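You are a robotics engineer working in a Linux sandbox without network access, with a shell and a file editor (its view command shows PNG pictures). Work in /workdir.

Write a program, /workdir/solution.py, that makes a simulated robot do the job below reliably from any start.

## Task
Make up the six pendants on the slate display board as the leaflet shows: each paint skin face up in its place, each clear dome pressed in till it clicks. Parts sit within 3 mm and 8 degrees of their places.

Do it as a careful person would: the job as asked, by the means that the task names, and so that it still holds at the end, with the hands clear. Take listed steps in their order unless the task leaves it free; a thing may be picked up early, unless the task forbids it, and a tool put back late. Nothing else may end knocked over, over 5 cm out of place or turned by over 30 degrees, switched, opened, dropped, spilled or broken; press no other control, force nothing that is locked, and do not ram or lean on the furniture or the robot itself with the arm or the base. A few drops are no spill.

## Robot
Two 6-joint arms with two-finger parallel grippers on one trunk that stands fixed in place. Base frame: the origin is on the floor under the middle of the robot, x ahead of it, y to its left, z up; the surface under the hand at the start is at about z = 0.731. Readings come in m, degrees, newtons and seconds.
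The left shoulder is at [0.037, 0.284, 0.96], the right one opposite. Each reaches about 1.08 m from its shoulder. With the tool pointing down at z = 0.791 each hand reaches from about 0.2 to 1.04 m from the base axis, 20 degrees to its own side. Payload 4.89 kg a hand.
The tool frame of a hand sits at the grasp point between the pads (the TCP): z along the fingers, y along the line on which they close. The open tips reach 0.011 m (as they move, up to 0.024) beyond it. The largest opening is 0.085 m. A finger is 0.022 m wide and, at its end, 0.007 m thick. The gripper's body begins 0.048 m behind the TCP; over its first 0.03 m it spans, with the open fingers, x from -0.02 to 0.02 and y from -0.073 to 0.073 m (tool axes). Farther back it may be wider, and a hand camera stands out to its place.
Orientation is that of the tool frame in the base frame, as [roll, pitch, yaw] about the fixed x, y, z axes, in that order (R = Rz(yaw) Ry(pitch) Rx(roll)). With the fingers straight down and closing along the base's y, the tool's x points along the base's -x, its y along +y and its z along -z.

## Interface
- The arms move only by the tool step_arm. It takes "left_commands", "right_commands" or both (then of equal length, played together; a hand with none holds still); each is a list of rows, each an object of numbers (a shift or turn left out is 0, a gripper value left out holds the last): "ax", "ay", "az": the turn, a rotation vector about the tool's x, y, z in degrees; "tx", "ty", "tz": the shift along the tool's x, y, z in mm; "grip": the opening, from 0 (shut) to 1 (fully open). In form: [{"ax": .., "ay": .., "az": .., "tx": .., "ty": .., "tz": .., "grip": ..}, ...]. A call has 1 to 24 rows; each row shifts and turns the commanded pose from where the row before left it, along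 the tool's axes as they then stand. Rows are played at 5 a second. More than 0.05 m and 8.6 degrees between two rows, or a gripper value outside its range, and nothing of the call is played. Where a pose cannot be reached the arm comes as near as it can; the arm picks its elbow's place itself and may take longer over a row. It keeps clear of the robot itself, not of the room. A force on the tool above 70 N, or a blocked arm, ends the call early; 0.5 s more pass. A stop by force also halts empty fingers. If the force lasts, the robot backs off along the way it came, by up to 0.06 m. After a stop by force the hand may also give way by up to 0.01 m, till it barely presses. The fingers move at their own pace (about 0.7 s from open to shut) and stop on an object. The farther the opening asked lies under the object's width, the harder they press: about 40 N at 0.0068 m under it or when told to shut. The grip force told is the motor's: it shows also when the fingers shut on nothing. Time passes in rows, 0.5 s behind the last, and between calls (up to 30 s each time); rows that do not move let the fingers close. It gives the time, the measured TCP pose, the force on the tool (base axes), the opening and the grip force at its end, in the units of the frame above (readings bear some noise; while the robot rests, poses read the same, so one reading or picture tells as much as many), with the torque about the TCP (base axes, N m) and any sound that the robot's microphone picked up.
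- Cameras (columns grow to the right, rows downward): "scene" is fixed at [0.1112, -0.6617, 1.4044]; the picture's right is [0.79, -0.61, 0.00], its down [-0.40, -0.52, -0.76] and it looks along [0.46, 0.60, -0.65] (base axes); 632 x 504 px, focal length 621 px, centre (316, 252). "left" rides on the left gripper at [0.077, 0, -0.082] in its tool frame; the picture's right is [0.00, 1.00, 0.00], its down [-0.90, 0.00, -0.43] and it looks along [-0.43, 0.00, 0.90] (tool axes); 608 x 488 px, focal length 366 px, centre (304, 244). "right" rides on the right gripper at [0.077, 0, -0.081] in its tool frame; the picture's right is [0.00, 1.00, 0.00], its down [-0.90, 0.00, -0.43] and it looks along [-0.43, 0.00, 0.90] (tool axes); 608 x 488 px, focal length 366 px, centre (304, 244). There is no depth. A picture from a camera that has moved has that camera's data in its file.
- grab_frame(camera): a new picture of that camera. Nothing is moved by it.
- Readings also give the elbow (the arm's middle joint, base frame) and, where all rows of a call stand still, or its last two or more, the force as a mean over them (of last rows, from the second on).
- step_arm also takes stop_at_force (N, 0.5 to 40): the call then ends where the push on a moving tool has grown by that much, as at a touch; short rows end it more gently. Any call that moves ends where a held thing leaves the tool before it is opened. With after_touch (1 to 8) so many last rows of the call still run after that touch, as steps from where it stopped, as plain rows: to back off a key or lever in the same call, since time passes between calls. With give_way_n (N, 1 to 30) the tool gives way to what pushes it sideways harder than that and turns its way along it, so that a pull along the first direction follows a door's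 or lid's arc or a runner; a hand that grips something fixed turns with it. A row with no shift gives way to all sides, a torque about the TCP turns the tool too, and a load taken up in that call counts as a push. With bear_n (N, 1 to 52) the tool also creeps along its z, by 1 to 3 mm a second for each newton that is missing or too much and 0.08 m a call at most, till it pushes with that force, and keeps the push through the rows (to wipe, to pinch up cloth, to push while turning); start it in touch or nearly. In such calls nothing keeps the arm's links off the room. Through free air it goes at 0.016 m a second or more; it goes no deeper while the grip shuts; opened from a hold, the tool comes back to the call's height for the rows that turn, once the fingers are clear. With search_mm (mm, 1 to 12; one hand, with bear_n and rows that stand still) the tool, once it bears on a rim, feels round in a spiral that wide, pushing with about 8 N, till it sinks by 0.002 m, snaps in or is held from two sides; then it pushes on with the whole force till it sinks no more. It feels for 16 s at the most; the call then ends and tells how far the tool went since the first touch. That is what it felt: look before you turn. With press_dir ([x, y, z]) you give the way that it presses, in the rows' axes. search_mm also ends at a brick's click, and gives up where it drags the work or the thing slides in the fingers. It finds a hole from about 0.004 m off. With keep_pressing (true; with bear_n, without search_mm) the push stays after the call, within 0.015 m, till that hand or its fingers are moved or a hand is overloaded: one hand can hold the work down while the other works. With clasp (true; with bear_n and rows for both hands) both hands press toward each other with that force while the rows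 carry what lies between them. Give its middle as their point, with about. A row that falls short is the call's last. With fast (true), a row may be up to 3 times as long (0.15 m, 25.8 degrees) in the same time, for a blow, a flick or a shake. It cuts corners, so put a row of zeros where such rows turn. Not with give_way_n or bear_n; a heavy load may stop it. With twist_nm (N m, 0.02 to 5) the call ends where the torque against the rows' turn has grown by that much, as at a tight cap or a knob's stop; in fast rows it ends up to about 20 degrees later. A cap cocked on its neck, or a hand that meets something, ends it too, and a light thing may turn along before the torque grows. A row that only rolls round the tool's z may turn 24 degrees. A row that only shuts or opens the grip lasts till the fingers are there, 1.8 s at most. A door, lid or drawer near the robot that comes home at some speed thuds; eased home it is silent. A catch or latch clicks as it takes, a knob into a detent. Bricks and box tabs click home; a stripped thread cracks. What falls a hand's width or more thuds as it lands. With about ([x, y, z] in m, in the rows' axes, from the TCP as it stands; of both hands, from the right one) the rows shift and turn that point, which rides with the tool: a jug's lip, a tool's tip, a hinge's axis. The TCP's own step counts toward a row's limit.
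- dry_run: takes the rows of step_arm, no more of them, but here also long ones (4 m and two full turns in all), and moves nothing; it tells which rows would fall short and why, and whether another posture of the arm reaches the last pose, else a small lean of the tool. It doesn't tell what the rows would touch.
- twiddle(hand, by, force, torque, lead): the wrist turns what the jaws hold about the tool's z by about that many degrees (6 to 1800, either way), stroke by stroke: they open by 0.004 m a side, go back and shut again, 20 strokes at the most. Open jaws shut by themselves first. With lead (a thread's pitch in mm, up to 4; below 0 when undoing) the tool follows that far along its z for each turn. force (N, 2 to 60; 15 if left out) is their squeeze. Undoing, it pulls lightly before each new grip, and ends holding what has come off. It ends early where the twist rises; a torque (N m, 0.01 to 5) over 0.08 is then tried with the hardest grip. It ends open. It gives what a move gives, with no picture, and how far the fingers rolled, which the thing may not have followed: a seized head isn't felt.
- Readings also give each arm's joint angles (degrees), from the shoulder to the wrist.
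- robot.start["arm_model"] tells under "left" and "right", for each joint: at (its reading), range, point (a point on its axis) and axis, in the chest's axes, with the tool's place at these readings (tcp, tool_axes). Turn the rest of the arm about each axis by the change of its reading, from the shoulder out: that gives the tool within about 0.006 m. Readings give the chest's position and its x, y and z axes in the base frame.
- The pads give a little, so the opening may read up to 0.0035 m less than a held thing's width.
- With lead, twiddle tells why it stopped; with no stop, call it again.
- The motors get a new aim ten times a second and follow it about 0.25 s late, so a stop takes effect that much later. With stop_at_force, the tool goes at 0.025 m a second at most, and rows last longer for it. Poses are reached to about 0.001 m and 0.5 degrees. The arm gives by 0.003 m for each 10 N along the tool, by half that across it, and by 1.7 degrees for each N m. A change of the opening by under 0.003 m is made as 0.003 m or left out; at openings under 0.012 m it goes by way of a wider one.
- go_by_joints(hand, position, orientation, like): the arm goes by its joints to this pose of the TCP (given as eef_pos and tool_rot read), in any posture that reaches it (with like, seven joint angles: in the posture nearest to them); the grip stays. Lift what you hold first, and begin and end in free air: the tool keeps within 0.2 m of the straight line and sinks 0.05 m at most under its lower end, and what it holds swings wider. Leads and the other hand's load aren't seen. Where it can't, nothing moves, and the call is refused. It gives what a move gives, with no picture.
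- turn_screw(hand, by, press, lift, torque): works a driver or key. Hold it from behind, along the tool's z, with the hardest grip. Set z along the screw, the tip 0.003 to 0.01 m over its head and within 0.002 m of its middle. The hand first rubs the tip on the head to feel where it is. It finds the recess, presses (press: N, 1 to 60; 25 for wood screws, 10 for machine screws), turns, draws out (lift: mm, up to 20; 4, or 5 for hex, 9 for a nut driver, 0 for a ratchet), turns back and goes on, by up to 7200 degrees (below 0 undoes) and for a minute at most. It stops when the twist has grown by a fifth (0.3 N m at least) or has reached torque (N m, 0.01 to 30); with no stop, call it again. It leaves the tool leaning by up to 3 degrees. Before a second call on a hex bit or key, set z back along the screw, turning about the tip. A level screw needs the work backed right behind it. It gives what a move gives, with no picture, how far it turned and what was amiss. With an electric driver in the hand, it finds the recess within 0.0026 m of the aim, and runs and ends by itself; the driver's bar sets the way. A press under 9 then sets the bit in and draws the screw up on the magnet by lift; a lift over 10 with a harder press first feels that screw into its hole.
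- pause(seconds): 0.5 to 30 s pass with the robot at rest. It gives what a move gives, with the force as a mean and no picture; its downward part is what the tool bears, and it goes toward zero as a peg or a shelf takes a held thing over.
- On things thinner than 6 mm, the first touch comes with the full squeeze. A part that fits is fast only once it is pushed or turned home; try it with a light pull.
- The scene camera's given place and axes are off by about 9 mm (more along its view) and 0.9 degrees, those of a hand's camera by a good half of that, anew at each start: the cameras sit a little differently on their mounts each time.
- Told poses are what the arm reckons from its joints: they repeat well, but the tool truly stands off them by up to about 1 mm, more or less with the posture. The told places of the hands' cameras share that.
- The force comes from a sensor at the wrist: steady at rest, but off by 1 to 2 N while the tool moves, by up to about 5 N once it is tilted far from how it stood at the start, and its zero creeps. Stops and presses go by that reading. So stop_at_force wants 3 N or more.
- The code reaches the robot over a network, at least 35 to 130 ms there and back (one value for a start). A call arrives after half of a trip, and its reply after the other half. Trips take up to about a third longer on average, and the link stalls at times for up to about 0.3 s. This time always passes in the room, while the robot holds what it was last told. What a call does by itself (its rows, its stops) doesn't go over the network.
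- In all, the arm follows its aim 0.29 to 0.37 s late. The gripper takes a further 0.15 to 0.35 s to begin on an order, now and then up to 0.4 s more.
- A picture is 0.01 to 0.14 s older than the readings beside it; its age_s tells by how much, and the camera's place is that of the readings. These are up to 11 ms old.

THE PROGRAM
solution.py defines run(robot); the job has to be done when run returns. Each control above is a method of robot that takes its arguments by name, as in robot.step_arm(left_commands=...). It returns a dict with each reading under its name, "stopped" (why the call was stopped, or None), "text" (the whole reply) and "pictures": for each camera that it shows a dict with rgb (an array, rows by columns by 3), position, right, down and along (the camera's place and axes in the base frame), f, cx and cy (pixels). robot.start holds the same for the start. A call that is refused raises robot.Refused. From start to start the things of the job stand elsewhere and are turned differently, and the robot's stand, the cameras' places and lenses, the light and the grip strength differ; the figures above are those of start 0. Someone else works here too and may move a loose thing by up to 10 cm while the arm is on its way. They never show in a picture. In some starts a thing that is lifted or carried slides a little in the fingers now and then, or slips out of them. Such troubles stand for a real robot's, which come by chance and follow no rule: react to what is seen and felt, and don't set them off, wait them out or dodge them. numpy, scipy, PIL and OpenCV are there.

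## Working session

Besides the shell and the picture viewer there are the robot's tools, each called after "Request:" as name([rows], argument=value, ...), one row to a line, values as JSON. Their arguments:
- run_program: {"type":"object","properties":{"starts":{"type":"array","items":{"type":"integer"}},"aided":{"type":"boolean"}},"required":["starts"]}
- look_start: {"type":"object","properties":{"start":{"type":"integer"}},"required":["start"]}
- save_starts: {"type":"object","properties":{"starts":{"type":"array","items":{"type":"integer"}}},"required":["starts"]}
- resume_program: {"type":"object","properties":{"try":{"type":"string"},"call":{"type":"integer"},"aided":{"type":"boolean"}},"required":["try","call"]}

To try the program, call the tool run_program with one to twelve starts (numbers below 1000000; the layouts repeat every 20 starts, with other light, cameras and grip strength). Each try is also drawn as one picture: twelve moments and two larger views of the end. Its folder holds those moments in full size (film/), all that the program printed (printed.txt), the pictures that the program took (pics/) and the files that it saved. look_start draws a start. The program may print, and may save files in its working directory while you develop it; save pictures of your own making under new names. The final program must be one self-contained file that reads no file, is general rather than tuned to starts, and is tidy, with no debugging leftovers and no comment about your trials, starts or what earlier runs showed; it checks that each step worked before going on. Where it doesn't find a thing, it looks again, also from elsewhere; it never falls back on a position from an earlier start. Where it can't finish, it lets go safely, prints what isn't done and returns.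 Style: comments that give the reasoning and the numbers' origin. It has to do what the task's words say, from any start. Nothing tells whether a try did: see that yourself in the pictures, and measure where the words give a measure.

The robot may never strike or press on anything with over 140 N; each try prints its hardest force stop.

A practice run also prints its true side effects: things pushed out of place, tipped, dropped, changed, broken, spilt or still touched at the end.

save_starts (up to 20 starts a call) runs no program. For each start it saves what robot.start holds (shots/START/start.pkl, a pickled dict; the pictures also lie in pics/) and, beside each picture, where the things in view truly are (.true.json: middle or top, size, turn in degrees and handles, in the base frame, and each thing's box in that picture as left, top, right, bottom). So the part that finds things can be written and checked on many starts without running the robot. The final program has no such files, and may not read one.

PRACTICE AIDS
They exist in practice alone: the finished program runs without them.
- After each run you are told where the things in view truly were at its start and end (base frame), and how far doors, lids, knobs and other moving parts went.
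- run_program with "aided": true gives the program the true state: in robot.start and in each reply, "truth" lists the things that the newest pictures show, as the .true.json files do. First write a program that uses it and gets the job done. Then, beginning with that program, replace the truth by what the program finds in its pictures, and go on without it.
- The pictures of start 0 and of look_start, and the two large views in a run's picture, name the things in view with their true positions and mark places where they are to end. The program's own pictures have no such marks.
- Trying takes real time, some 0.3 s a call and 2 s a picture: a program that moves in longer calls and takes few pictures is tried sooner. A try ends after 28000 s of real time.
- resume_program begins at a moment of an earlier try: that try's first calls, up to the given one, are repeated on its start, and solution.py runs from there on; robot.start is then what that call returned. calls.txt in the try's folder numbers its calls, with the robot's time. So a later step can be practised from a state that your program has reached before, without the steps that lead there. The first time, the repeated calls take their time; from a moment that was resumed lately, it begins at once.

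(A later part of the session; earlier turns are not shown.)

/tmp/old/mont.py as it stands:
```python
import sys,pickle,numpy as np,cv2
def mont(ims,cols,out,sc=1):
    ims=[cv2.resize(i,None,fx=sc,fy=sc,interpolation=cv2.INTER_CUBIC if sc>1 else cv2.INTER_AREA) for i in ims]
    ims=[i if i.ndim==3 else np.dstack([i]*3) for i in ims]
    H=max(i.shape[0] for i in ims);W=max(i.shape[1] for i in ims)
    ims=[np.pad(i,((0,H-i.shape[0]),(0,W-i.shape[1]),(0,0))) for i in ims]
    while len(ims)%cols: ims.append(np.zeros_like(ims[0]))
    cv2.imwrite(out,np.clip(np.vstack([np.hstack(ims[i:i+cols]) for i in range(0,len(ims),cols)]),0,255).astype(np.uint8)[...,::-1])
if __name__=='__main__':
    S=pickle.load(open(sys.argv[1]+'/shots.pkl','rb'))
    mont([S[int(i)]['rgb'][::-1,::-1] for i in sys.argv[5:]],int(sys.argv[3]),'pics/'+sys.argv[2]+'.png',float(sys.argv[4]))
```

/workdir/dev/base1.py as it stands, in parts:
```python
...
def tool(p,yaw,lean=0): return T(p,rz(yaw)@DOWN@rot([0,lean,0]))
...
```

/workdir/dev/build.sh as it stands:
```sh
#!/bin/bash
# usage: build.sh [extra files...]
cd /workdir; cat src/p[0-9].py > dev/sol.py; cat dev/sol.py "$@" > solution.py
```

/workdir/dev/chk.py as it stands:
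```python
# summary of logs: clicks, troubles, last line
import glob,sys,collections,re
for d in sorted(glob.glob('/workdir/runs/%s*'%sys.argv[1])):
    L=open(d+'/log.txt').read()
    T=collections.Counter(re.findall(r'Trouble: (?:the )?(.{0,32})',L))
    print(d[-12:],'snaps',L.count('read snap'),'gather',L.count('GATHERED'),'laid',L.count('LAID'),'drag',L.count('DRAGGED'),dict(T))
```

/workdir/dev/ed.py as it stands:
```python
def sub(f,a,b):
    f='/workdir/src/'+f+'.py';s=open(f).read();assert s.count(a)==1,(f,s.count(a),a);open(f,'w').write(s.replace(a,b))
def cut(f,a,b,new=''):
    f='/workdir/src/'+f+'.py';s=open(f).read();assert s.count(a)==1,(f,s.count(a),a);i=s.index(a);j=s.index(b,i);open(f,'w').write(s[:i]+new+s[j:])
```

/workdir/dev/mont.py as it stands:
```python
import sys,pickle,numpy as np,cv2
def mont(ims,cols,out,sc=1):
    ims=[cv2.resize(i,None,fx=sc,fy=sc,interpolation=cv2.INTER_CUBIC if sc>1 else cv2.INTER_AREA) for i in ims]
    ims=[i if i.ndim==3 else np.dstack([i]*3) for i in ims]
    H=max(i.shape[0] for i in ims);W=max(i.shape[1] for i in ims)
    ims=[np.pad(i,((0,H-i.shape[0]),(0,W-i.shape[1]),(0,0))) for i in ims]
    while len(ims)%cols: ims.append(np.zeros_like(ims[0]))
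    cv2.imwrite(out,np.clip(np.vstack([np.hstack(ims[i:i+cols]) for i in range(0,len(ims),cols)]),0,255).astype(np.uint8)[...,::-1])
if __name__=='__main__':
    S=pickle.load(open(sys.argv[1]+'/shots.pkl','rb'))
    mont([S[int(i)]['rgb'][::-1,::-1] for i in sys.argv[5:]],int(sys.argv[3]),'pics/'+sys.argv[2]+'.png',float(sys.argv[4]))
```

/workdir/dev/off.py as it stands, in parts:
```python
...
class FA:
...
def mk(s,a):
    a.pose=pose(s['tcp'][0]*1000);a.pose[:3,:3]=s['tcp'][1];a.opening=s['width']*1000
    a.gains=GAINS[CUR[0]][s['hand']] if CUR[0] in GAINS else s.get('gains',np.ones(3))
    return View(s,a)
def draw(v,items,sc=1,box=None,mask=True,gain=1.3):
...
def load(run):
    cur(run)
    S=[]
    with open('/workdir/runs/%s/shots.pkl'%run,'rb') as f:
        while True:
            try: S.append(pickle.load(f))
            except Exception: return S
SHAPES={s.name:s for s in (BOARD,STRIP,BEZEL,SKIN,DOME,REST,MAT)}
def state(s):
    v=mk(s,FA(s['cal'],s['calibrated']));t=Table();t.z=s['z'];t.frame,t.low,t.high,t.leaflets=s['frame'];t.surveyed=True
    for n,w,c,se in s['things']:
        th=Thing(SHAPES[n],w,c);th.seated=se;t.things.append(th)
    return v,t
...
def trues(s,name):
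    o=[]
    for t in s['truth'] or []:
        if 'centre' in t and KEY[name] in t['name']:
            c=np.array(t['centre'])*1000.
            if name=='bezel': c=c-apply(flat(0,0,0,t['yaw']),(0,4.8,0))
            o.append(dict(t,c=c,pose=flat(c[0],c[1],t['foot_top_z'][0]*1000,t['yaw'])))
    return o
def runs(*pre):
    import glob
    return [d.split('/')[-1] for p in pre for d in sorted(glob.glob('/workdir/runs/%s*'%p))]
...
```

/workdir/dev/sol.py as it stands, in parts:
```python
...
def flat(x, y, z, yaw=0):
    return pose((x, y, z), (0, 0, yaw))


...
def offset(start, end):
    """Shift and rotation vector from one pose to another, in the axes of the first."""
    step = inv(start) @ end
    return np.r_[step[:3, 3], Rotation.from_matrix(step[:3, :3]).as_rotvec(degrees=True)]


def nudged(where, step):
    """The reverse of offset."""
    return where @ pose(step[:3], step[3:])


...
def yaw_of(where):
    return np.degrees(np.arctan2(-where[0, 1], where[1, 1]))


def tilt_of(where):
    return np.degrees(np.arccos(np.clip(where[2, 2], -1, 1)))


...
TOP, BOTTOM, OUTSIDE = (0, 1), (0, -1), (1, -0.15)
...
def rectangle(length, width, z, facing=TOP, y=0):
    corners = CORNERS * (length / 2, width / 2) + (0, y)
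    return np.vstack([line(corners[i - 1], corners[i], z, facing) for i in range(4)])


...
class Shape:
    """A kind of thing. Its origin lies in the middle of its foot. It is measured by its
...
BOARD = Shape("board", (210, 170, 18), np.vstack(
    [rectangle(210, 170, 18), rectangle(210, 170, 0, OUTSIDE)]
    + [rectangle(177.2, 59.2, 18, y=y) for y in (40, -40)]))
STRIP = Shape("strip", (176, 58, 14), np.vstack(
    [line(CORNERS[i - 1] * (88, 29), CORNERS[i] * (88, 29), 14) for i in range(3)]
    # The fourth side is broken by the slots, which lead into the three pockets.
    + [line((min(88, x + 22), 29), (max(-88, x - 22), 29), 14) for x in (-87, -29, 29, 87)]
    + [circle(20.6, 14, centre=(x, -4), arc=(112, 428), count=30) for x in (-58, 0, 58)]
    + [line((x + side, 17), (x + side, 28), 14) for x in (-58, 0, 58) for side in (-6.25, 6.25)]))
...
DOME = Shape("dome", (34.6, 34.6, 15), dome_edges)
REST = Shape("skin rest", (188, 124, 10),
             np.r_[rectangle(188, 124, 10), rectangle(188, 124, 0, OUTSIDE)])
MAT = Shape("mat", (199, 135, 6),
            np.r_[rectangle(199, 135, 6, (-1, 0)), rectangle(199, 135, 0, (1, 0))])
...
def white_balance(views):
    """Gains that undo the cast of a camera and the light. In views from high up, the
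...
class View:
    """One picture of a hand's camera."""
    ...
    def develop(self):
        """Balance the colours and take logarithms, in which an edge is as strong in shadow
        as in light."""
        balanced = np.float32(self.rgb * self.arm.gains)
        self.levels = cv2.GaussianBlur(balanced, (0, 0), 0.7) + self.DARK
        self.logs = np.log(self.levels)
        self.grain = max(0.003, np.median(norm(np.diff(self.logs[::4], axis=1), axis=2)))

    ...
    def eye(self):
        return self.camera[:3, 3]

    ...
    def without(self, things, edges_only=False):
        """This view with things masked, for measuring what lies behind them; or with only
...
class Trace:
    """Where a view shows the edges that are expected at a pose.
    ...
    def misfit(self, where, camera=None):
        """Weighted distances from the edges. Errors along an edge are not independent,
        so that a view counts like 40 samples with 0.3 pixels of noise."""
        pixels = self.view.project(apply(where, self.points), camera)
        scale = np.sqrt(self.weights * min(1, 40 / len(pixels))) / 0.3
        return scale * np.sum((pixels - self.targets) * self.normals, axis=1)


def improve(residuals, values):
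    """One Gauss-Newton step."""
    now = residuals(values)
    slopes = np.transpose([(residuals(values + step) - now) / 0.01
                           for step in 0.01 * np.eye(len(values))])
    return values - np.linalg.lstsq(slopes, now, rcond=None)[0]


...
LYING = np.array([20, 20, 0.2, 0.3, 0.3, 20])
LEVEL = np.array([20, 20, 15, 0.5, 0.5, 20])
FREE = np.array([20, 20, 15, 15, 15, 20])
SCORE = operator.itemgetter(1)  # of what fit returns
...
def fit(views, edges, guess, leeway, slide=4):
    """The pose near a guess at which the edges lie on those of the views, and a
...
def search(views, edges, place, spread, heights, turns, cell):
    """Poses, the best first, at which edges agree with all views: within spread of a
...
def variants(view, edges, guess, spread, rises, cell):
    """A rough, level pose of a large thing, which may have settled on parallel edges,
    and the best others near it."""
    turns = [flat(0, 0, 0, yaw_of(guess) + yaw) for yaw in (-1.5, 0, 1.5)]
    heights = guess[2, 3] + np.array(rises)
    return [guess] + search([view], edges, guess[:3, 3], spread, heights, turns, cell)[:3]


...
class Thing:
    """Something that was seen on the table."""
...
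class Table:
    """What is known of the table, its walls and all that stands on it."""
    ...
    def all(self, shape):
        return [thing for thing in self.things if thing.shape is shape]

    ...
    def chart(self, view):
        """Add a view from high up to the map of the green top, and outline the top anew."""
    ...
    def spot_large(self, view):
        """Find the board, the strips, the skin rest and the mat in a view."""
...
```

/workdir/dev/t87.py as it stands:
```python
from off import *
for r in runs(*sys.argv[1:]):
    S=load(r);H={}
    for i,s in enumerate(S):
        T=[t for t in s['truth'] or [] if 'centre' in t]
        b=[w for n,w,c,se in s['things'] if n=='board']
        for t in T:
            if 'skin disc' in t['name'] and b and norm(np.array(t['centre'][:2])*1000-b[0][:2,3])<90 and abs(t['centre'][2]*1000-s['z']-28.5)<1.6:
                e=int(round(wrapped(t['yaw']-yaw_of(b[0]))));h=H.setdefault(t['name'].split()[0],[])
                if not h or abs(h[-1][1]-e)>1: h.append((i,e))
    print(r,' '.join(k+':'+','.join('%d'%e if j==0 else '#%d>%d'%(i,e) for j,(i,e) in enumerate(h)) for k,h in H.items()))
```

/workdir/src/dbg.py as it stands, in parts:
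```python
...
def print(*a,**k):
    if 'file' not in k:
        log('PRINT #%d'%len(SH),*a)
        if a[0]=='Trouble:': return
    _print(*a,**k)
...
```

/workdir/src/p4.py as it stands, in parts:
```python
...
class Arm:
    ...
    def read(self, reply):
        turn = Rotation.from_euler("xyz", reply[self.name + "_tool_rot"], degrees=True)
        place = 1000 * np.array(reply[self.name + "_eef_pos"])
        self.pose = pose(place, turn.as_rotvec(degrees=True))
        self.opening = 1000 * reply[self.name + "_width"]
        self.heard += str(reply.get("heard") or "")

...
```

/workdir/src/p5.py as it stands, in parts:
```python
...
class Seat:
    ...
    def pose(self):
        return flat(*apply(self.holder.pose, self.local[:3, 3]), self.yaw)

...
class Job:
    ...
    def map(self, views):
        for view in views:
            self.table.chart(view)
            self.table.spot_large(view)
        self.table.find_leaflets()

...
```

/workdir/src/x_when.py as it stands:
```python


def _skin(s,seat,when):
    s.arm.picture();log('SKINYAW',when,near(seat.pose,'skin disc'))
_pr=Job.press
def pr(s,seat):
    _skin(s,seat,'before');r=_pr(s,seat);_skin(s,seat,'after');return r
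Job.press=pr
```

View /workdir/pics/a.png

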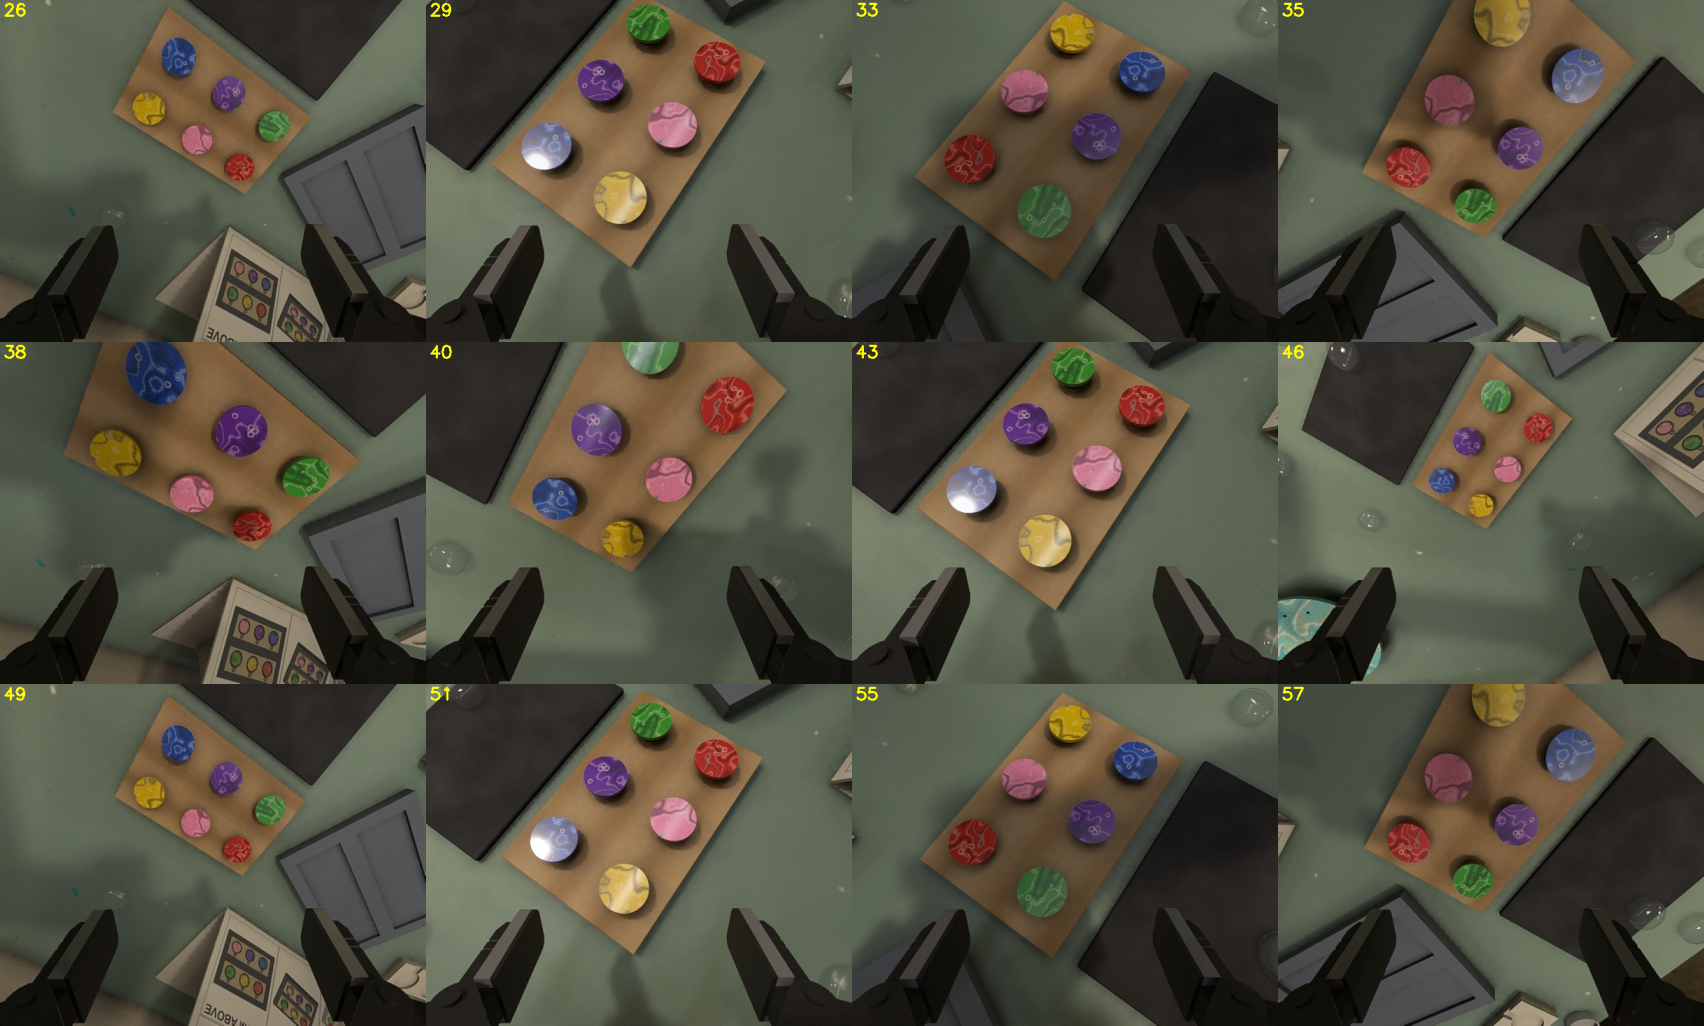

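```bash
cd /workdir/dev; ./build.sh; cat >> off.py <<'E'
def pngview(run,n,a,opening=85):
    import glob,json
    f=glob.glob('/workdir/runs/%s/pics/%03d_[lr]*.png'%(run,n))[0];d=json.load(open(f[:-3]+'json'));d['rgb']=cv2.imread(f)[...,::-1].copy()
    told=pose(np.array(d['position'])*1000);told[:3,:3]=np.transpose([d[k] for k in('right','down','along')])
    m=pose((77,0,-81.5));m[:3,:3]=np.transpose([[0,1,0],[-.903,0,-.43],[-.43,0,.903]])
    a.pose=told@inv(m);a.opening=opening
    return View(d,a)
E
cat > t92.py <<'E'
from off import *
a=FA();run='042_start405'
V=[pngview(run,n,a) for n in (14,17,19,22)];a.gains=white_balance(V)
t=Table()
for v in V: v.develop();t.chart(v);t.spot_large(v)
thing=t.all(REST)[0];print(thing.pose[:3,3],yaw_of(thing.pose));shape=REST
views=[pngview(run,n,a) for n in (26,29,33,35,38,40,43)]
values=np.zeros(12);leeway=np.r_[LEVEL,5,5,5,.6,.6,.6];traces={};ims=[]
def residuals(v):
    where,error=nudged(thing.pose,v[:6]),nudged(np.eye(4),v[6:])
    return np.concatenate([tr.misfit(where,view.told@error) for view,tr in traces.items()]+[v/leeway])
for view in 2*views:
    guess=nudged(thing.pose,values[:6])
    starts=[fit([view],shape.edges,s,FREE)[0] for s in variants(view,shape.outline,guess,40,range(-27,28,3),2)]
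    F=[fit([view],shape.edges,s,FREE,8) for s in starts];where,score=max(F,key=SCORE)
    ims.append(draw(view,[(shape.edges,where)],1.0))
    if score>.55:
        traces[view]=Trace(view,shape.edges,where);values=improve(residuals,improve(residuals,values));a.mount_error=nudged(np.eye(4),values[6:])
    print(' '.join('%.2f z%.0f t%.1f'%(s,w[2,3],tilt_of(w)) for w,s in F),values[6:],'%.2f'%(norm(residuals(values))*.3/np.sqrt(40*len(traces))))
mont(ims[7:],3,'/workdir/pics/a.png')
E
python t92.py
```

```text
[789.31 -66.98 725.17] 81.49056447438265
0.87 z727 t1.6 0.87 z727 t1.6 0.71 z752 t2.9 0.60 z703 t0.7 [ 0.04 -0.4   0.1  -0.6  -0.25 -0.11] 0.29
0.62 z728 t0.8 0.89 z723 t1.2 0.61 z707 t0.7 0.48 z718 t1.3 [ 3.77 -1.37 -1.37  0.26 -0.38  0.3 ] 0.40
0.82 z725 t0.5 0.77 z727 t0.6 0.64 z744 t0.6 0.57 z712 t1.1 [ 3.26 -3.15 -1.75 -0.07 -0.3   0.76] 0.40
0.76 z727 t2.3 0.84 z726 t0.3 0.81 z740 t0.7 0.61 z712 t2.0 [ 3.2  -4.33 -2.2  -0.32 -0.32  1.19] 0.47
0.84 z727 t1.0 0.92 z727 t0.6 0.59 z702 t1.7 0.56 z725 t0.7 [ 2.76 -1.99 -0.29  0.23 -0.19  0.79] 0.67
0.68 z726 t1.5 0.68 z726 t1.4 0.64 z709 t1.4 0.56 z706 t3.5 [ 2.63 -1.92 -0.28  0.25 -0.17  0.76] 0.68
0.88 z725 t0.6 0.88 z725 t0.6 0.63 z711 t0.4 0.59 z709 t0.4 [ 2.89 -1.97 -0.18  0.25 -0.23  0.74] 0.65
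0.87 z726 t1.8 0.87 z726 t1.9 0.71 z751 t2.6 0.60 z702 t0.9 [ 2.89 -1.97 -0.18  0.25 -0.23  0.74] 0.65
0.89 z725 t0.6 0.89 z725 t0.6 0.60 z711 t0.4 0.57 z710 t0.4 [ 2.89 -1.97 -0.18  0.25 -0.23  0.74] 0.65
0.76 z726 t0.6 0.76 z726 t0.7 0.62 z741 t0.6 0.58 z711 t1.2 [ 3.26 -2.68  0.24  0.13 -0.27  0.73] 0.66
0.76 z725 t2.4 0.76 z725 t2.4 0.63 z708 t0.4 0.60 z738 t1.4 [ 3.35 -2.58  0.27  0.15 -0.29  0.64] 0.63
0.92 z726 t0.4 0.92 z726 t0.4 0.49 z698 t0.3 0.54 z723 t0.8 [ 3.35 -2.57  0.27  0.15 -0.29  0.63] 0.63
0.68 z725 t1.5 0.68 z725 t1.5 0.63 z708 t1.3 0.57 z705 t3.2 [ 3.35 -2.57  0.27  0.15 -0.29  0.64] 0.63
0.88 z725 t0.5 0.88 z725 t0.5 0.60 z709 t0.3 0.63 z710 t0.5 [ 3.35 -2.57  0.27  0.15 -0.29  0.64] 0.63
```

```bash
cd /workdir/dev; cat > t93.py <<'E'
from off import *
import re
for r in runs(*sys.argv[1:]):
    S=load(r)[:60];L=open('/workdir/runs/%s/log.txt'%r).read()
    for m in re.finditer(r'calibrate (\w+) \[(.*?)\] on (.*?) \((\S+) (\S+) (\S+) y(\S+) t',L):
        hand,cal,shape=m[1],np.array(m[2].split(),float),SHAPES[m[3]];w=flat(*map(float,m.groups()[3:]))
        a=FA(cal);V=[mk(s,a) for s in S if s['hand']==hand and 'calibrate' in s['why']][-7:]
        tr={v:Trace(v,shape.edges,fit([v],shape.edges,w,FREE,3)[0]) for v in V};tr={v:t for v,t in tr.items() if t.usable}
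        def res(x):
            ww=nudged(w,x[:6])@np.diag([1+x[12]/100,1+x[13]/100,1+x[14]/10,1]);return np.concatenate([t.misfit(ww,v.told@nudged(np.eye(4),x[6:12])) for v,t in tr.items()]+[x/np.r_[LEVEL,5,5,5,.6,.6,.6,k,k,k]])
        o=[]
        for k in (.001,3):
            x=np.r_[np.zeros(6),cal,0,0,0];x=improve(res,improve(res,x));o.append(norm(res(x))*.3/np.sqrt(40*len(tr)))
        print(shape.name,r[-3:],hand,'%.2f %.2f'%tuple(o),x[12:],'dcal',x[6:12]-cal)
E
python t93.py 038 043 040 | sort
```

```text
board 326 left 0.28 0.28 [0.2  0.17 0.  ] dcal [-0.    0.09 -0.37  0.01  0.   -0.  ]
board 330 left 0.27 0.26 [0.21 0.25 0.  ] dcal [ 0.    0.11 -0.48  0.   -0.    0.  ]
board 330 left 0.28 0.28 [0.3  0.32 0.  ] dcal [ 0.02  0.14 -0.64  0.   -0.01 -0.  ]
board 330 right 0.27 0.26 [ 0.23  0.32 -0.01] dcal [-0.09  0.08 -0.51 -0.01  0.03 -0.03]
board 330 right 0.30 0.29 [-0.03  0.1  -0.  ] dcal [-0.11 -0.03 -0.04 -0.    0.04 -0.05]
board 333 left 0.21 0.21 [ 0.15  0.14 -0.  ] dcal [ 0.02  0.09 -0.27 -0.    0.    0.01]
board 335 left 0.25 0.25 [ 0.13  0.16 -0.  ] dcal [ 0.    0.08 -0.28  0.    0.   -0.01]
board 335 left 0.26 0.26 [0.12 0.1  0.01] dcal [ 0.    0.04 -0.25 -0.    0.   -0.01]
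board 335 right 0.25 0.25 [ 0.16  0.23 -0.  ] dcal [ 0.06  0.1  -0.36  0.01 -0.02  0.02]
board 335 right 0.28 0.28 [ 0.28  0.3  -0.  ] dcal [ 0.02  0.14 -0.53  0.01 -0.01  0.  ]
board 337 left 0.33 0.32 [0.42 0.44 0.01] dcal [-0.    0.21 -0.84  0.01 -0.   -0.01]
board 337 right 0.22 0.22 [0.1  0.09 0.01] dcal [-0.03  0.05 -0.21 -0.    0.    0.  ]
board 339 left 0.26 0.26 [0.11 0.11 0.01] dcal [ 0.    0.05 -0.21 -0.   -0.01  0.  ]
board 339 right 0.35 0.35 [ 0.07  0.09 -0.  ] dcal [ 0.03  0.05 -0.12  0.   -0.01 -0.  ]
board 346 left 0.26 0.26 [ 0.08  0.12 -0.  ] dcal [ 0.02  0.03 -0.17  0.   -0.01 -0.  ]
board 350 left 0.30 0.29 [0.48 0.43 0.  ] dcal [ 0.    0.22 -0.92  0.    0.   -0.02]
board 350 right 0.23 0.23 [0.26 0.25 0.01] dcal [ 0.    0.12 -0.51  0.01  0.    0.01]
skin rest 322 right 0.64 0.32 [ 0.45 -0.71 -0.  ] dcal [-1.29  0.67  0.68  0.14  0.4  -0.46]
skin rest 324 right 0.60 0.36 [ 0.4  -0.62 -0.01] dcal [-1.27 -0.23  0.37 -0.07  0.38 -0.38]
skin rest 405 right 0.60 0.31 [ 0.4  -0.63 -0.  ] dcal [-1.34  0.02  0.27 -0.    0.4  -0.37]
strip 286 left 0.31 0.29 [0.73 1.08 0.  ] dcal [ 0.1   0.41 -1.56  0.   -0.   -0.03]
strip 286 right 0.19 0.18 [ 0.15  0.3  -0.  ] dcal [ 0.03  0.08 -0.36  0.01 -0.01  0.01]
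strip 322 left 0.28 0.25 [ 0.63  1.02 -0.  ] dcal [-0.02  0.33 -1.39  0.    0.02 -0.03]
strip 324 left 0.17 0.16 [0.27 0.47 0.  ] dcal [-0.01  0.12 -0.63  0.    0.02 -0.06]
strip 326 right 0.21 0.20 [0.49 0.7  0.  ] dcal [ 0.01  0.27 -1.06  0.02  0.01 -0.02]
strip 327 left 0.29 0.26 [0.64 1.02 0.  ] dcal [-0.06  0.32 -1.4  -0.    0.03 -0.03]
strip 327 right 0.30 0.27 [ 0.54  0.92 -0.  ] dcal [ 0.06  0.39 -1.08  0.03 -0.02 -0.  ]
strip 333 right 0.24 0.22 [0.27 0.55 0.  ] dcal [-0.01  0.2  -0.65  0.02  0.   -0.02]
strip 346 right 0.18 0.17 [ 0.45  0.61 -0.  ] dcal [-0.01  0.27 -0.97  0.01  0.   -0.01]
strip 405 left 0.23 0.22 [ 0.36  0.61 -0.  ] dcal [-0.01  0.18 -0.77 -0.    0.   -0.01]
```

```bash
cd /workdir/dev; python - <<'E'
import json,glob,collections
c=collections.Counter()
for f in glob.glob('/workdir/shots/*/pics/*.true.json'):
    d=json.load(open(f))
    for t in (d if isinstance(d,list) else d.get('things',[])): c[t['name'],str(t.get('size'))]+=1
print([k for k in c if 'rest' in k[0] or 'mat' in k[0] or 'board' in k[0]][:10],set(k[0] for k in c))
E
cat > t94.py <<'E'
from off import *
import re
# size of rest and mat from views of arms calibrated on the board, with the true table height
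for shape in (REST,MAT,BOARD):
  O=[]
  for r in runs('038','040','035'):
    L=open('/workdir/runs/%s/log.txt'%r).read();good=[m[1] for m in re.finditer(r'calibrate (\w+) \[(.*?)\] on board',L)]
    if not good: continue
    S=load(r);W=[w for n,w,c,se in S[60]['things'] if n==shape.name]
    if not W: continue
    w=W[0];R=[]
    for s in S[30:125]:
        if s['hand'] not in good: continue
        v=mk(s,FA(s['cal'],True));t=Trace(v,shape.edges,w)
        if t.share<.85: continue
        f,sc=fit([v],shape.edges,w,FREE,3)
        if sc<.75: continue
        t=Trace(v,shape.edges,f,1.2)
        res=lambda x:np.r_[t.misfit(w@flat(x[0],x[1],0,x[2])@np.diag([1+x[3]/shape.length,1+x[4]/shape.width,1,1])),x/20]
        R.append(improve(res,improve(res,np.zeros(5)))[3:])
    if R: O.append(np.median(R,0)+(shape.length,shape.width))
  print(shape.name,len(O),np.median(O,0),np.std(O,0))
E
python t94.py
```

```text
[('slate display board', '[0.21, 0.17, 0.018]')] {'green paint skin disc', 'pink paint skin disc', 'clear dome', 'red paint skin disc', 'display strip', 'purple paint skin disc', 'yellow paint skin disc', 'pendant bezel', 'slate display board', 'blue paint skin disc'}
skin rest 18 [188.88 123.13] [0.57 0.47]
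mat 13 [197.22 132.75] [2.95 1.  ]
board 5 [210.3  170.33] [0.66 0.54]
```

```bash
cd /workdir/dev; python - <<'E'
from ed import *
sub('p1','''REST = Shape("skin rest", (188, 124, 10),
             np.r_[rectangle(188, 124, 10), rectangle(188, 124, 0, OUTSIDE)])''','''REST = Shape("skin rest", (188.6, 122.9, 10),
             np.r_[rectangle(188.6, 122.9, 10), rectangle(188.6, 122.9, 0, OUTSIDE)])''')
E
./build.sh; python lint.py; python t92.py | tail -2; python t93.py 038_start322 038_start324 043 | grep rest; ./build.sh src/dbg.py src/x_when.py
```

```text
undefined set() unused set()
0.96 z725 t0.2 0.96 z725 t0.2 0.68 z739 t2.3 0.63 z705 t2.5 [ 2.11 -3.3   0.19 -0.02  0.1   0.26] 0.22
0.96 z725 t0.0 0.96 z725 t0.0 0.60 z710 t0.1 0.40 z721 t1.9 [ 2.11 -3.3   0.19 -0.02  0.1   0.26] 0.22
skin rest 322 right 0.27 0.27 [ 0.09  0.07 -0.  ] dcal [-1.31  0.73  0.87  0.16  0.42 -0.52]
skin rest 324 right 0.20 0.19 [0.52 0.59 0.01] dcal [-0.91 -1.   -1.16 -0.3   0.34 -0.42]
skin rest 405 right 0.23 0.22 [0.42 0.49 0.01] dcal [-1.06 -0.58 -0.85 -0.18  0.37 -0.44]
```

Request:
run_program(starts=[405], aided=true)

```text
start 405: the program ran to its end; ended at 1151 s after 645 calls; force stops 0; side effects: none; picture: runs/046_start405/film.png
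truly, at the start (base frame, m): slate display board middle [0.804, 0.184, 0.734], turned -123.0 degrees; display strip middle [0.631, 0.225, 0.732], turned -99.0 degrees; display strip middle [0.916, 0.424, 0.732], turned 92.0 degrees; pendant bezel middle [0.871, 0.575, 0.731], turned 1.0 degrees; red paint skin disc middle [0.828, -0.007, 0.746], turned -99.0 degrees; pendant bezel middle [0.605, 0.368, 0.731], turned 137.0 degrees; yellow paint skin disc middle [0.808, -0.13, 0.746], turned -99.0 degrees; pendant bezel middle [0.545, 0.155, 0.731], turned -7.0 degrees; green paint skin disc middle [0.766, 0.003, 0.746], turned -99.0 degrees; pendant bezel middle [0.754, 0.614, 0.731], turned -143.0 degrees; blue paint skin disc middle [0.747, -0.12, 0.746], turned -99.0 degrees; pendant bezel middle [0.664, 0.529, 0.731], turned -126.0 degrees; purple paint skin disc middle [0.757, -0.059, 0.746], turned -99.0 degrees; pendant bezel middle [0.745, 0.521, 0.731], turned 82.0 degrees; pink paint skin disc middle [0.818, -0.068, 0.746], turned -99.0 degrees; clear dome middle [0.596, -0.031, 0.739], turned 83.0 degrees
truly, at the end (base frame, m): slate display board middle [0.805, 0.184, 0.734], turned -123.0 degrees; display strip middle [0.839, 0.162, 0.745], turned -123.0 degrees; display strip middle [0.772, 0.205, 0.745], turned -123.0 degrees; pendant bezel middle [0.773, 0.204, 0.754], turned -124.0 degrees; red paint skin disc middle [0.868, 0.212, 0.753], turned -122.0 degrees; pendant bezel middle [0.872, 0.21, 0.754], turned -123.0 degrees; yellow paint skin disc middle [0.835, 0.163, 0.753], turned -118.0 degrees; pendant bezel middle [0.839, 0.16, 0.754], turned -121.0 degrees; green paint skin disc middle [0.803, 0.115, 0.753], turned -123.0 degrees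; pendant bezel middle [0.741, 0.155, 0.754], turned -122.0 degrees; blue paint skin disc middle [0.8, 0.255, 0.753], turned -126.0 degrees; pendant bezel middle [0.804, 0.253, 0.754], turned -123.0 degrees; purple paint skin disc middle [0.77, 0.207, 0.753], turned -123.0 degrees; pendant bezel middle [0.808, 0.112, 0.754], turned -123.0 degrees; pink paint skin disc middle [0.737, 0.158, 0.753], turned -123.0 degrees; clear dome middle [0.835, 0.163, 0.763], turned 81.0 degrees
All six pendants are made up.
```

```bash
cd /workdir/dev; python t87.py 046; python chk.py 046;  sed -n '/=== dome of the red/,$p' ../runs/046_start405/log.txt | grep -E "foot|SKINYAW|hold #|touch True|read" | grep -v locate_holder| cut -c1-120; for r in 038_start330 038_start335 038_start337 038_start339 035_start285 035_start294 031_start277; do echo == $r; grep -B9 -m1 -E "GATHERED|does not sit" ../runs/$r/log.txt | cut -c1-150; done
```

```text
046_start405 red:0 yellow:0,#136>5 green:0 blue:1,#150>-3 purple:1 pink:0
046_start405 snaps 6 gather 0 laid 0 drag 0 {}
 844.0 hold #128 w34.5 at [-10.98   0.34  25.77] d [0.71 0.32 0.  ] rot [0.53 0.08 0.45] sc 0.47 0.65
 851.3 lower touch True tips 42.5 foot 33.3
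 854.3 SKINYAW before TRUE d(-0.3 1.4) foot751 y-122 t0
 871.0 lower touch True tips 45.9
 876.7 read snap None F[-7.8, 3.3, 37.7]
 878.5 SKINYAW after TRUE d(-0.3 1.4) foot751 y-122 t0
 883.6 examine #132 (596.2 -30.8 731.5 y0.0 t0.0) level True TRUE d(0.2 0.2) foot731 y83 t0
 897.2 picked #134 (596.0 -30.4 731.5 y0.0 t0.5) 0.91 (596.0 -30.3 731.5 y0.0 t0.9) 0.92 TRUE d(-0.0 0.7) foot731 y83 t0
 901.9 hold #135 w34.5 at [-0.46  0.32 26.84] d [-0.47  0.04  0.86] rot [ 0.54  1.84 -0.01] sc 0.56 0.58
 909.2 lower touch False tips 34.7 foot 30.9
 912.2 SKINYAW before TRUE d(0.5 -0.1) foot751 y-118 t0
 921.8 lower touch True tips 45.9
 927.6 read snap None F[-6.7, 3.6, 37.7]
 929.4 SKINYAW after TRUE d(0.5 0.9) foot751 y-118 t0
 952.0 hold #142 w34.5 at [-0.69  0.17 25.88] d [-0.15  0.04  0.08] rot [ 1.05  0.6  -0.01] sc 0.64 0.64
 959.2 lower touch False tips 34.7 foot 31.8
 962.3 SKINYAW before TRUE d(0.0 0.2) foot751 y-123 t0
 969.9 lower touch True tips 45.8
 973.7 read snap None F[-3.5, 0.9, 24.8]
 975.5 SKINYAW after TRUE d(0.0 0.2) foot751 y-123 t0
1004.8 hold #149 w34.5 at [ 0.36  0.29 26.42] d [0.09 0.15 0.07] rot [-1.14  3.06  0.02] sc 0.56 0.56
1012.1 lower touch False tips 35.3 foot 31.9
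1015.1 SKINYAW before TRUE d(-0.7 1.6) foot751 y-126 t0
1022.8 lower touch True tips 45.8
1026.6 read snap None F[-3.4, 1.2, 25.3]
1028.4 SKINYAW after TRUE d(-0.7 1.6) foot751 y-126 t0
1061.7 hold #156 w34.5 at [-0.27  0.38 25.84] d [-0.03  0.27  0.07] rot [-0.15  0.33  0.  ] sc 0.69 0.69
1069.0 lower touch False tips 34.3 foot 31.4
1072.1 SKINYAW before TRUE d(-1.5 0.6) foot751 y-122 t0
1079.8 lower touch True tips 45.9
1085.6 read snap None F[-7.7, 1.3, 36.4]
1087.3 SKINYAW after TRUE d(-2.5 0.6) foot751 y-123 t0
1117.4 hold #163 w34.5 at [-0.77  0.36 27.39] d [-0.49  0.29  0.94] rot [-0.83 -1.46 -0.  ] sc 0.73 0.73
1130.5 lower touch False tips 35.0 foot 30.6
1133.5 SKINYAW before TRUE d(-0.4 0.8) foot751 y-123 t0
1141.1 lower touch True tips 45.8
1144.9 read snap None F[-3.6, 3.1, 26.3]
1146.7 SKINYAW after TRUE d(-0.4 0.8) foot751 y-123 t0
== 038_start330
 345.6 examine #48 (431.3 251.1 729.5 y-79.8 t0.0) level True TRUE d(0.0 -0.1) foot730 y-80 t0
 345.6 pick left cost 1.0 open 54 tool (431.3 251.1 757.4 y115.2 t180.0) -> (532.6 88.6 780.4 y20.2 t180.0)
 355.1 lower touch False tips 7.5
 358.8 picked #50 (431.5 250.7 729.4 y-79.7 t0.1) 0.76 (431.3 251.0 729.4 y-79.7 t0.1) 0.71 TRUE d(-1.0 -0.2) foot730 y-80 t0
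 363.2 hold #51 w39.5 at [-0.   -0.47 27.98] d [-0.13 -0.65  0.25] rot [-0.08 -0.06 -0.  ] sc 0.78 0.78
 363.2 locate_holder #51 (532.9 84.3 742.5 y-174.8 t0.2) 0.92 TRUE d(-0.1 0.3) foot743 y-175 t0
 372.7 lower touch False tips 27.9 foot 22.3
 380.1 LOC2 bezel 52 53 533 88 -175 None 22 False
 380.1 sits False #53 [-0.15 -0.02 -0.67  0.05  0.01 -0.24] 0.00 TRUE d(0.1 -0.4) foot753 y-175 t0
 380.1 PRINT #54 Trouble: the part does not sit in its seat
== 038_start335
 695.3 lower touch False tips 21.9
 698.8 picked #104 (548.0 -102.6 759.5 y-65.0 t0.3) 0.85 (547.8 -102.8 759.5 y-65.0 t0.2) 0.83 TRUE d(-0.2 -0.8) foot760 y-65 t0
 702.2 hold #105 w33.5 at [-0.72  0.16 23.79] d [ 0.38 -0.09  0.  ] rot [-0.24  0.09 -0.  ] sc 0.78 0.78
 702.2 locate_holder #105 (566.3 76.2 763.4 y-95.6 t0.2) 0.96 TRUE d(0.1 0.7) foot764 y-96 t0
 712.7 lower touch True tips 36.0 foot 35.3
 719.9 locate_holder #106 (566.7 76.2 764.0 y-94.9 t0.1) 0.95 TRUE d(0.5 0.7) foot764 y-96 t0
 719.9 sits False #107 [-0.38  0.31  7.48 -0.48 -0.48  2.88] 0.00 TRUE d(1.1 0.6) foot767 y-92 t0
 734.5 lower touch False tips 40.9
 748.4 lower touch False tips 40.4
 753.2 gather GATHERED
== 038_start337
 812.8 hold #123 w33.7 at [ 0.05 -0.43 23.27] d [ 0.18 -0.33  0.  ] rot [1.   0.63 0.  ] sc 0.74 0.74
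 812.8 locate_holder #123 (493.4 165.9 752.5 y-86.1 t0.2) 0.85 TRUE d(-0.8 0.2) foot753 y-86 t0
 814.0 read None stopped in row 3 (left hand): the held thing left the tool; the commanded pose is now the measured one F[-0.4, 0.1, 0.7]
 815.6 PRINT #124 Trouble: the part has slipped out
 819.8 LOC2 skin 124 125 493 166 -87 pink 80 True
 819.8 locate_holder #124 (493.2 166.1 752.4 y-86.8 t0.2) 0.81 TRUE d(-1.0 0.4) foot753 y-86 t0
 819.8 sits False #125 [ -9.63  37.23  -0.96 -25.41   6.75  29.7 ] 0.00 TRUE d(-2.1 -0.3) foot744 y-59 t26
 837.3 lower touch False tips 40.9
 850.9 lower touch False tips 41.1
 855.6 gather GATHERED
== 038_start339
 699.6 hold #104 w33.9 at [-0.15 -0.75 24.27] d [-0.32 -0.4   0.  ] rot [ 0.28 -0.24 -0.  ] sc 0.83 0.83
 699.6 locate_holder #104 (468.4 87.1 764.0 y-89.6 t0.0) 0.91 TRUE d(0.2 1.2) foot764 y-89 t0
 700.9 read None stopped in row 3 (left hand): the held thing left the tool; the commanded pose is now the measured one F[0.0, 1.3, -0.2]
 702.5 PRINT #105 Trouble: the part has slipped out
 706.9 LOC2 skin 105 106 469 87 -88 blue 80 True
 706.9 locate_holder #105 (468.3 86.7 763.2 y-88.4 t0.3) 0.96 TRUE d(0.1 0.8) foot764 y-89 t0
 706.9 sits False #106 [ 26.92 -61.3  -26.5    0.     0.     7.41] 0.00 TRUE d(-0.3 1.1) foot741 y-80 t0
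 717.6 lower touch False tips 39.8
 731.9 lower touch False tips 40.7
 737.1 gather GATHERED
== 035_start285
 264.5 lower touch True tips 24.7 foot 16.8
 270.8 lower touch True tips 24.9 foot 17.0
 277.0 lower touch True tips 25.0 foot 17.1
 287.3 lower touch True tips 23.0 foot 15.1
 291.7 lower touch True tips 23.0 foot 15.1
 298.1 lower touch True tips 25.2 foot 17.3
 302.6 lower touch True tips 22.5 foot 14.6
 309.9 locate_holder #35 (566.2 -31.7 744.4 y-122.8 t0.3) 0.75 TRUE d(-0.8 -0.7) foot745 y-123 t0
 309.9 sits False #36 [ 2.8   0.73  2.55 -0.02 -1.95 -0.01] 0.00 TRUE d(-1.3 -0.7) foot758 y-123 t2
 309.9 PRINT #37 Trouble: the part does not sit in its seat
== 035_start294
 326.1 lower touch True tips 27.2 foot 18.0
 334.2 lower touch True tips 27.3 foot 18.1
 340.4 lower touch True tips 27.2 foot 17.9
 344.6 lower touch True tips 27.0 foot 17.7
 348.8 lower touch True tips 27.3 foot 18.0
 353.1 lower touch True tips 26.4 foot 17.2
 361.2 lower touch True tips 27.4 foot 18.2
 369.0 locate_holder #45 (746.6 189.1 736.2 y-108.1 t0.2) 0.86 TRUE d(-0.4 -0.9) foot736 y-108 t0
 369.0 sits False #46 [ 3.04 -0.33  5.29  0.11 -0.38  1.04] 0.00 TRUE d(-0.7 -1.3) foot754 y-107 t0
 369.0 PRINT #47 Trouble: the part does not sit in its seat
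== 031_start277
 213.9 lower touch True tips 21.8 foot 15.3
 218.5 lower touch True tips 21.6 foot 15.1
 226.5 lower touch True tips 23.8 foot 17.3
 230.8 lower touch True tips 21.8 foot 15.3
 237.4 lower touch True tips 21.3 foot 14.8
 245.4 lower touch True tips 22.4 foot 15.9
 250.0 lower touch True tips 21.6 foot 15.1
 257.0 locate_holder #28 (533.7 226.2 728.0 y-86.4 t0.2) 0.91 TRUE d(-0.3 0.2) foot728 y-87 t0
 257.0 sits False #29 [ 3.48  0.04  2.32 -0.07 -1.45  0.11] 0.00 TRUE d(-0.1 0.3) foot741 y-87 t2
 257.0 PRINT #30 Trouble: the part does not sit in its seat
```

```bash
cd /workdir/dev; for r in 035_start285 035_start294 031_start277; do echo == $r; grep -B18 -m1 -E "does not sit" ../runs/$r/log.txt | head -9 | cut -c1-190; done; python - <<'E'
import glob,re
# strips: grasp offset / lean vs number of probes
for f in sorted(glob.glob('../runs/0[34]*/log.txt')):
    L=open(f).read().split('find ===')
    for b in L:
        if 'strip try' in b[:30] and 'locate_holder' in b and 'hold #' in b:
            n=len(re.findall('lower.*foot',b))
            if n>1: print(f[8:20],n,re.search(r'-> .*',b)[0][-9:],re.search(r'hold (.*)',b)[1])
E
```

```text
== 035_start285
 221.0 sits True #29 [ 0.1   0.21  0.15 -0.16 -0.34 -0.28] 0.00 TRUE d(-0.9 -0.7) foot758 y-123 t0
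 221.0 find === lower strip try 1 #30 (676.5 207.4 744.5 y91.9 t0.3)
 227.5 examine #31 (678.4 207.8 744.4 y92.0 t0.1) level True TRUE d(-0.6 -0.2) foot745 y92 t0
 227.5 pick left cost 2.0 open 72 tool (678.4 207.9 770.1 y-88.0 t179.9) -> (532.7 -10.3 783.1 y57.3 t180.0)
 238.3 lower touch False tips 10.8
 241.9 picked #33 (678.5 208.2 744.4 y92.1 t0.1) 0.91 (678.3 208.0 744.4 y92.0 t0.3) 0.88 TRUE d(-0.7 0.0) foot745 y92 t0
 247.5 hold #34 w58.0 at [-0.36  0.33 27.14] d [0.18 0.42 0.51] rot [-0.01  0.25  0.06] sc 0.88 0.88
 247.5 locate_holder #34 (565.1 -31.9 744.4 y-122.7 t0.1) 0.91 TRUE d(-1.9 -0.9) foot745 y-123 t0
 258.3 lower touch True tips 24.8 foot 16.9
== 035_start294
 224.2 sits True #29 [ 0.6   0.4   0.1  -0.05 -0.12 -0.2 ] 0.00 TRUE d(0.1 -0.3) foot749 y-109 t0
 272.7 find === lower strip try 1 #40 (1017.3 444.4 736.5 y158.8 t0.2)
 284.4 examine #41 (1018.2 444.4 736.2 y158.7 t0.7) level True TRUE d(0.2 -0.6) foot736 y158 t0
 284.4 pick left cost 26.1 open 72 tool (995.4 453.6 763.9 y-21.3 t164.0) -> (701.3 177.8 776.7 y71.9 t164.0)
 298.0 lower touch False tips 12.9
 301.8 picked #43 (1018.3 445.5 736.2 y158.8 t0.2) 0.93 (1018.6 446.0 736.2 y158.9 t0.2) 0.91 TRUE d(0.6 -0.0) foot736 y159 t0
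 307.0 hold #44 w58.0 at [-16.14   0.49  33.54] d [0.26 0.24 0.04] rot [-0.    0.09  0.01] sc 0.88 0.88
 307.0 locate_holder #44 (745.5 187.4 736.0 y-107.2 t0.8) 0.82 TRUE d(-1.5 -2.6) foot736 y-108 t0
 319.9 lower touch True tips 27.1 foot 17.8
== 031_start277
 173.3 survey z 728.2 board(533,222) strip(364,238) mat(425,-40) strip(716,537) skin rest(590,-76) bezel(493,448) purple(561,-79) bezel(511,616) bezel(322,400) dome(321,96) bezel(330,583) do
 173.3 find === upper strip try 1 #23 (364.2 238.1 729.0 y-87.3 t0.6)
 180.8 examine #24 (364.0 238.5 728.2 y-87.2 t0.4) level True TRUE d(0.0 0.5) foot728 y-87 t0
 180.8 pick left cost 1.2 open 72 tool (364.2 238.4 753.9 y-87.2 t179.6) -> (573.8 224.6 766.9 y-86.4 t180.0)
 193.1 lower touch False tips 10.1
 196.5 picked #26 (364.4 238.4 728.1 y-87.2 t0.2) 0.87 (364.2 238.6 728.1 y-87.1 t0.1) 0.82 TRUE d(0.2 0.6) foot728 y-87 t0
 200.1 hold #27 w58.0 at [-0.7   0.07 25.69] d [-0.41 -0.36  0.1 ] rot [ 0.03 -0.04  0.  ] sc 0.85 0.85
 200.1 locate_holder #27 (534.5 222.7 728.1 y-86.4 t0.3) 0.73 TRUE d(0.5 -3.3) foot728 y-87 t0
 207.5 lower touch True tips 21.9 foot 15.4
031_start261 5 4 t180.0) #34 w58.1 at [-24.71  -0.19  25.72] d [-0.4  -0.08  0.35] rot [ 0.07 -0.02  0.01] sc 0.92 0.92
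031_start262 2 1 t180.0) #27 w57.9 at [ 0.04 -0.26 26.26] d [-0.02  0.1   0.  ] rot [-0.14 -0.02  0.03] sc 0.87 0.87
031_start267 2 9 t180.0) #27 w58.1 at [-0.43  0.08 26.34] d [-0.43  0.31  0.  ] rot [-0.28 -0.21 -0.02] sc 0.89 0.89
031_start277 8 4 t180.0) #27 w58.0 at [-0.7   0.07 25.69] d [-0.41 -0.36  0.1 ] rot [ 0.03 -0.04  0.  ] sc 0.85 0.85
032_start262 2 1 t180.0) #27 w57.9 at [ 0.24 -0.26 26.46] d [-0.45  0.07  0.09] rot [-0.06  0.03  0.08] sc 0.87 0.87
032_start262 2 1 t180.0) #34 w57.9 at [-0.27 -0.42 26.21] d [-0.56 -0.44  0.24] rot [-0.04  0.05  0.  ] sc 0.89 0.89
033_start267 4 0 t180.0) #34 w58.1 at [-0.08  0.45 25.93] d [ 0.05 -0.21  0.  ] rot [0.01 0.   0.06] sc 0.88 0.88
034_start267 8 9 t180.0) #27 w58.1 at [-0.34  0.51 25.26] d [-0.16  0.68  0.  ] rot [-0.28 -0.15 -0.01] sc 0.90 0.90
034_start267 8 6 t180.0) #38 w58.1 at [ 0.55  0.27 25.31] d [-0.14  0.15  0.  ] rot [ 0.02 -0.09  0.06] sc 0.88 0.88
035_start285 8 3 t180.0) #34 w58.0 at [-0.36  0.33 27.14] d [0.18 0.42 0.51] rot [-0.01  0.25  0.06] sc 0.88 0.88
035_start285 3 2 t180.0) #43 w58.0 at [ 0.05  0.2  25.96] d [-0.23 -0.31  0.32] rot [0.   0.03 0.05] sc 0.88 0.88
035_start294 8 9 t164.0) #44 w58.0 at [-16.14   0.49  33.54] d [0.26 0.24 0.04] rot [-0.    0.09  0.01] sc 0.88 0.88
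035_start301 5 1 t180.0) #34 w58.1 at [-25.55   0.41  25.99] d [0.3  0.22 0.  ] rot [-0.06  0.05  0.02] sc 0.86 0.86
035_start318 3 8 t180.0) #34 w58.1 at [ 0.37 -0.02 26.13] d [0.17 0.44 0.56] rot [-0.01  0.19  0.02] sc 0.93 0.93
038_start335 2 9 t180.0) #34 w58.1 at [-0.16  0.21 25.61] d [0.25 0.12 0.  ] rot [-0.    0.01 -0.07] sc 0.92 0.92
039_start335 2 8 t180.0) #27 w58.1 at [ 0.53  0.18 25.75] d [0.7 0.  0. ] rot [-0.17  0.07 -0.07] sc 0.90 0.90
039_start335 2 9 t180.0) #34 w58.1 at [ 1.06  0.09 25.77] d [ 0.85 -0.05  0.  ] rot [-0.   -0.05 -0.05] sc 0.85 0.89
```

```bash
cd /workdir/dev; cat > t95.py <<'E'
from off import *
ims=[]
for r,i in (('035_start285',34),('035_start294',44),('031_start277',27),('034_start267',27),('035_start301',34),('031_start261',34)):
    S=load(r);s=S[i];v,t=state(s);b=t.all(BOARD)[0];held=Thing(STRIP,v.tool@s['held'][1])
    v=v.without([held]+[x for x in t.all(STRIP) if x.seated]);tr=trues(s,'board')[0]['pose']
    print(r,'prior',offset(b.pose,tr)[:2],end=' ')
    for slide in (0,7):
        w,sc=fit([v],BOARD.edges,b.pose,LYING,slide);print('|',offset(b.pose,w),'%.2f'%sc,end=' ')
    print();ims.append(draw(v,[(BOARD.edges,w)],1.0,gain=1.8))
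mont(ims,3,'/workdir/pics/a.png')
E
python t95.py
```

```text
035_start285 prior [-1.08  0.05] | [ 0.7  -1.04 -0.02 -0.01 -0.08 -0.01] 0.91 | [ 0.7  -1.04 -0.02 -0.01 -0.08 -0.01] 0.91 
035_start294 prior [-1.22 -0.31] | [-0.26 -3.09  0.15  0.84 -1.03 -0.94] 0.79 | [ 1.74 -0.87 -0.04  0.02  0.77  0.85] 0.81 
031_start277 prior [-3.9   0.32] | [-0.5   0.55 -0.06 -0.3   0.12 -0.03] 0.73 | [-0.6   0.58 -0.04 -0.24  0.11 -0.03] 0.73 
034_start267 prior [-6.52  0.03] | [-0.26 -0.36 -0.01 -0.58 -0.11  0.11] 0.80 | [-2.34 -0.14  0.08 -0.26  0.09  0.01] 0.74 
035_start301 prior [-0.52  0.31] | [ 0.2   2.63 -0.1  -0.7  -0.97 -0.52] 0.80 | [ 0.2   2.64 -0.1  -0.71 -0.97 -0.52] 0.80 
031_start261 prior [-0.19  0.39] | [ 0.31  1.   -0.1  -0.78 -0.84 -0.46] 0.80 | [-1.58 -0.66  0.01  0.07  0.21  0.23] 0.66 
```

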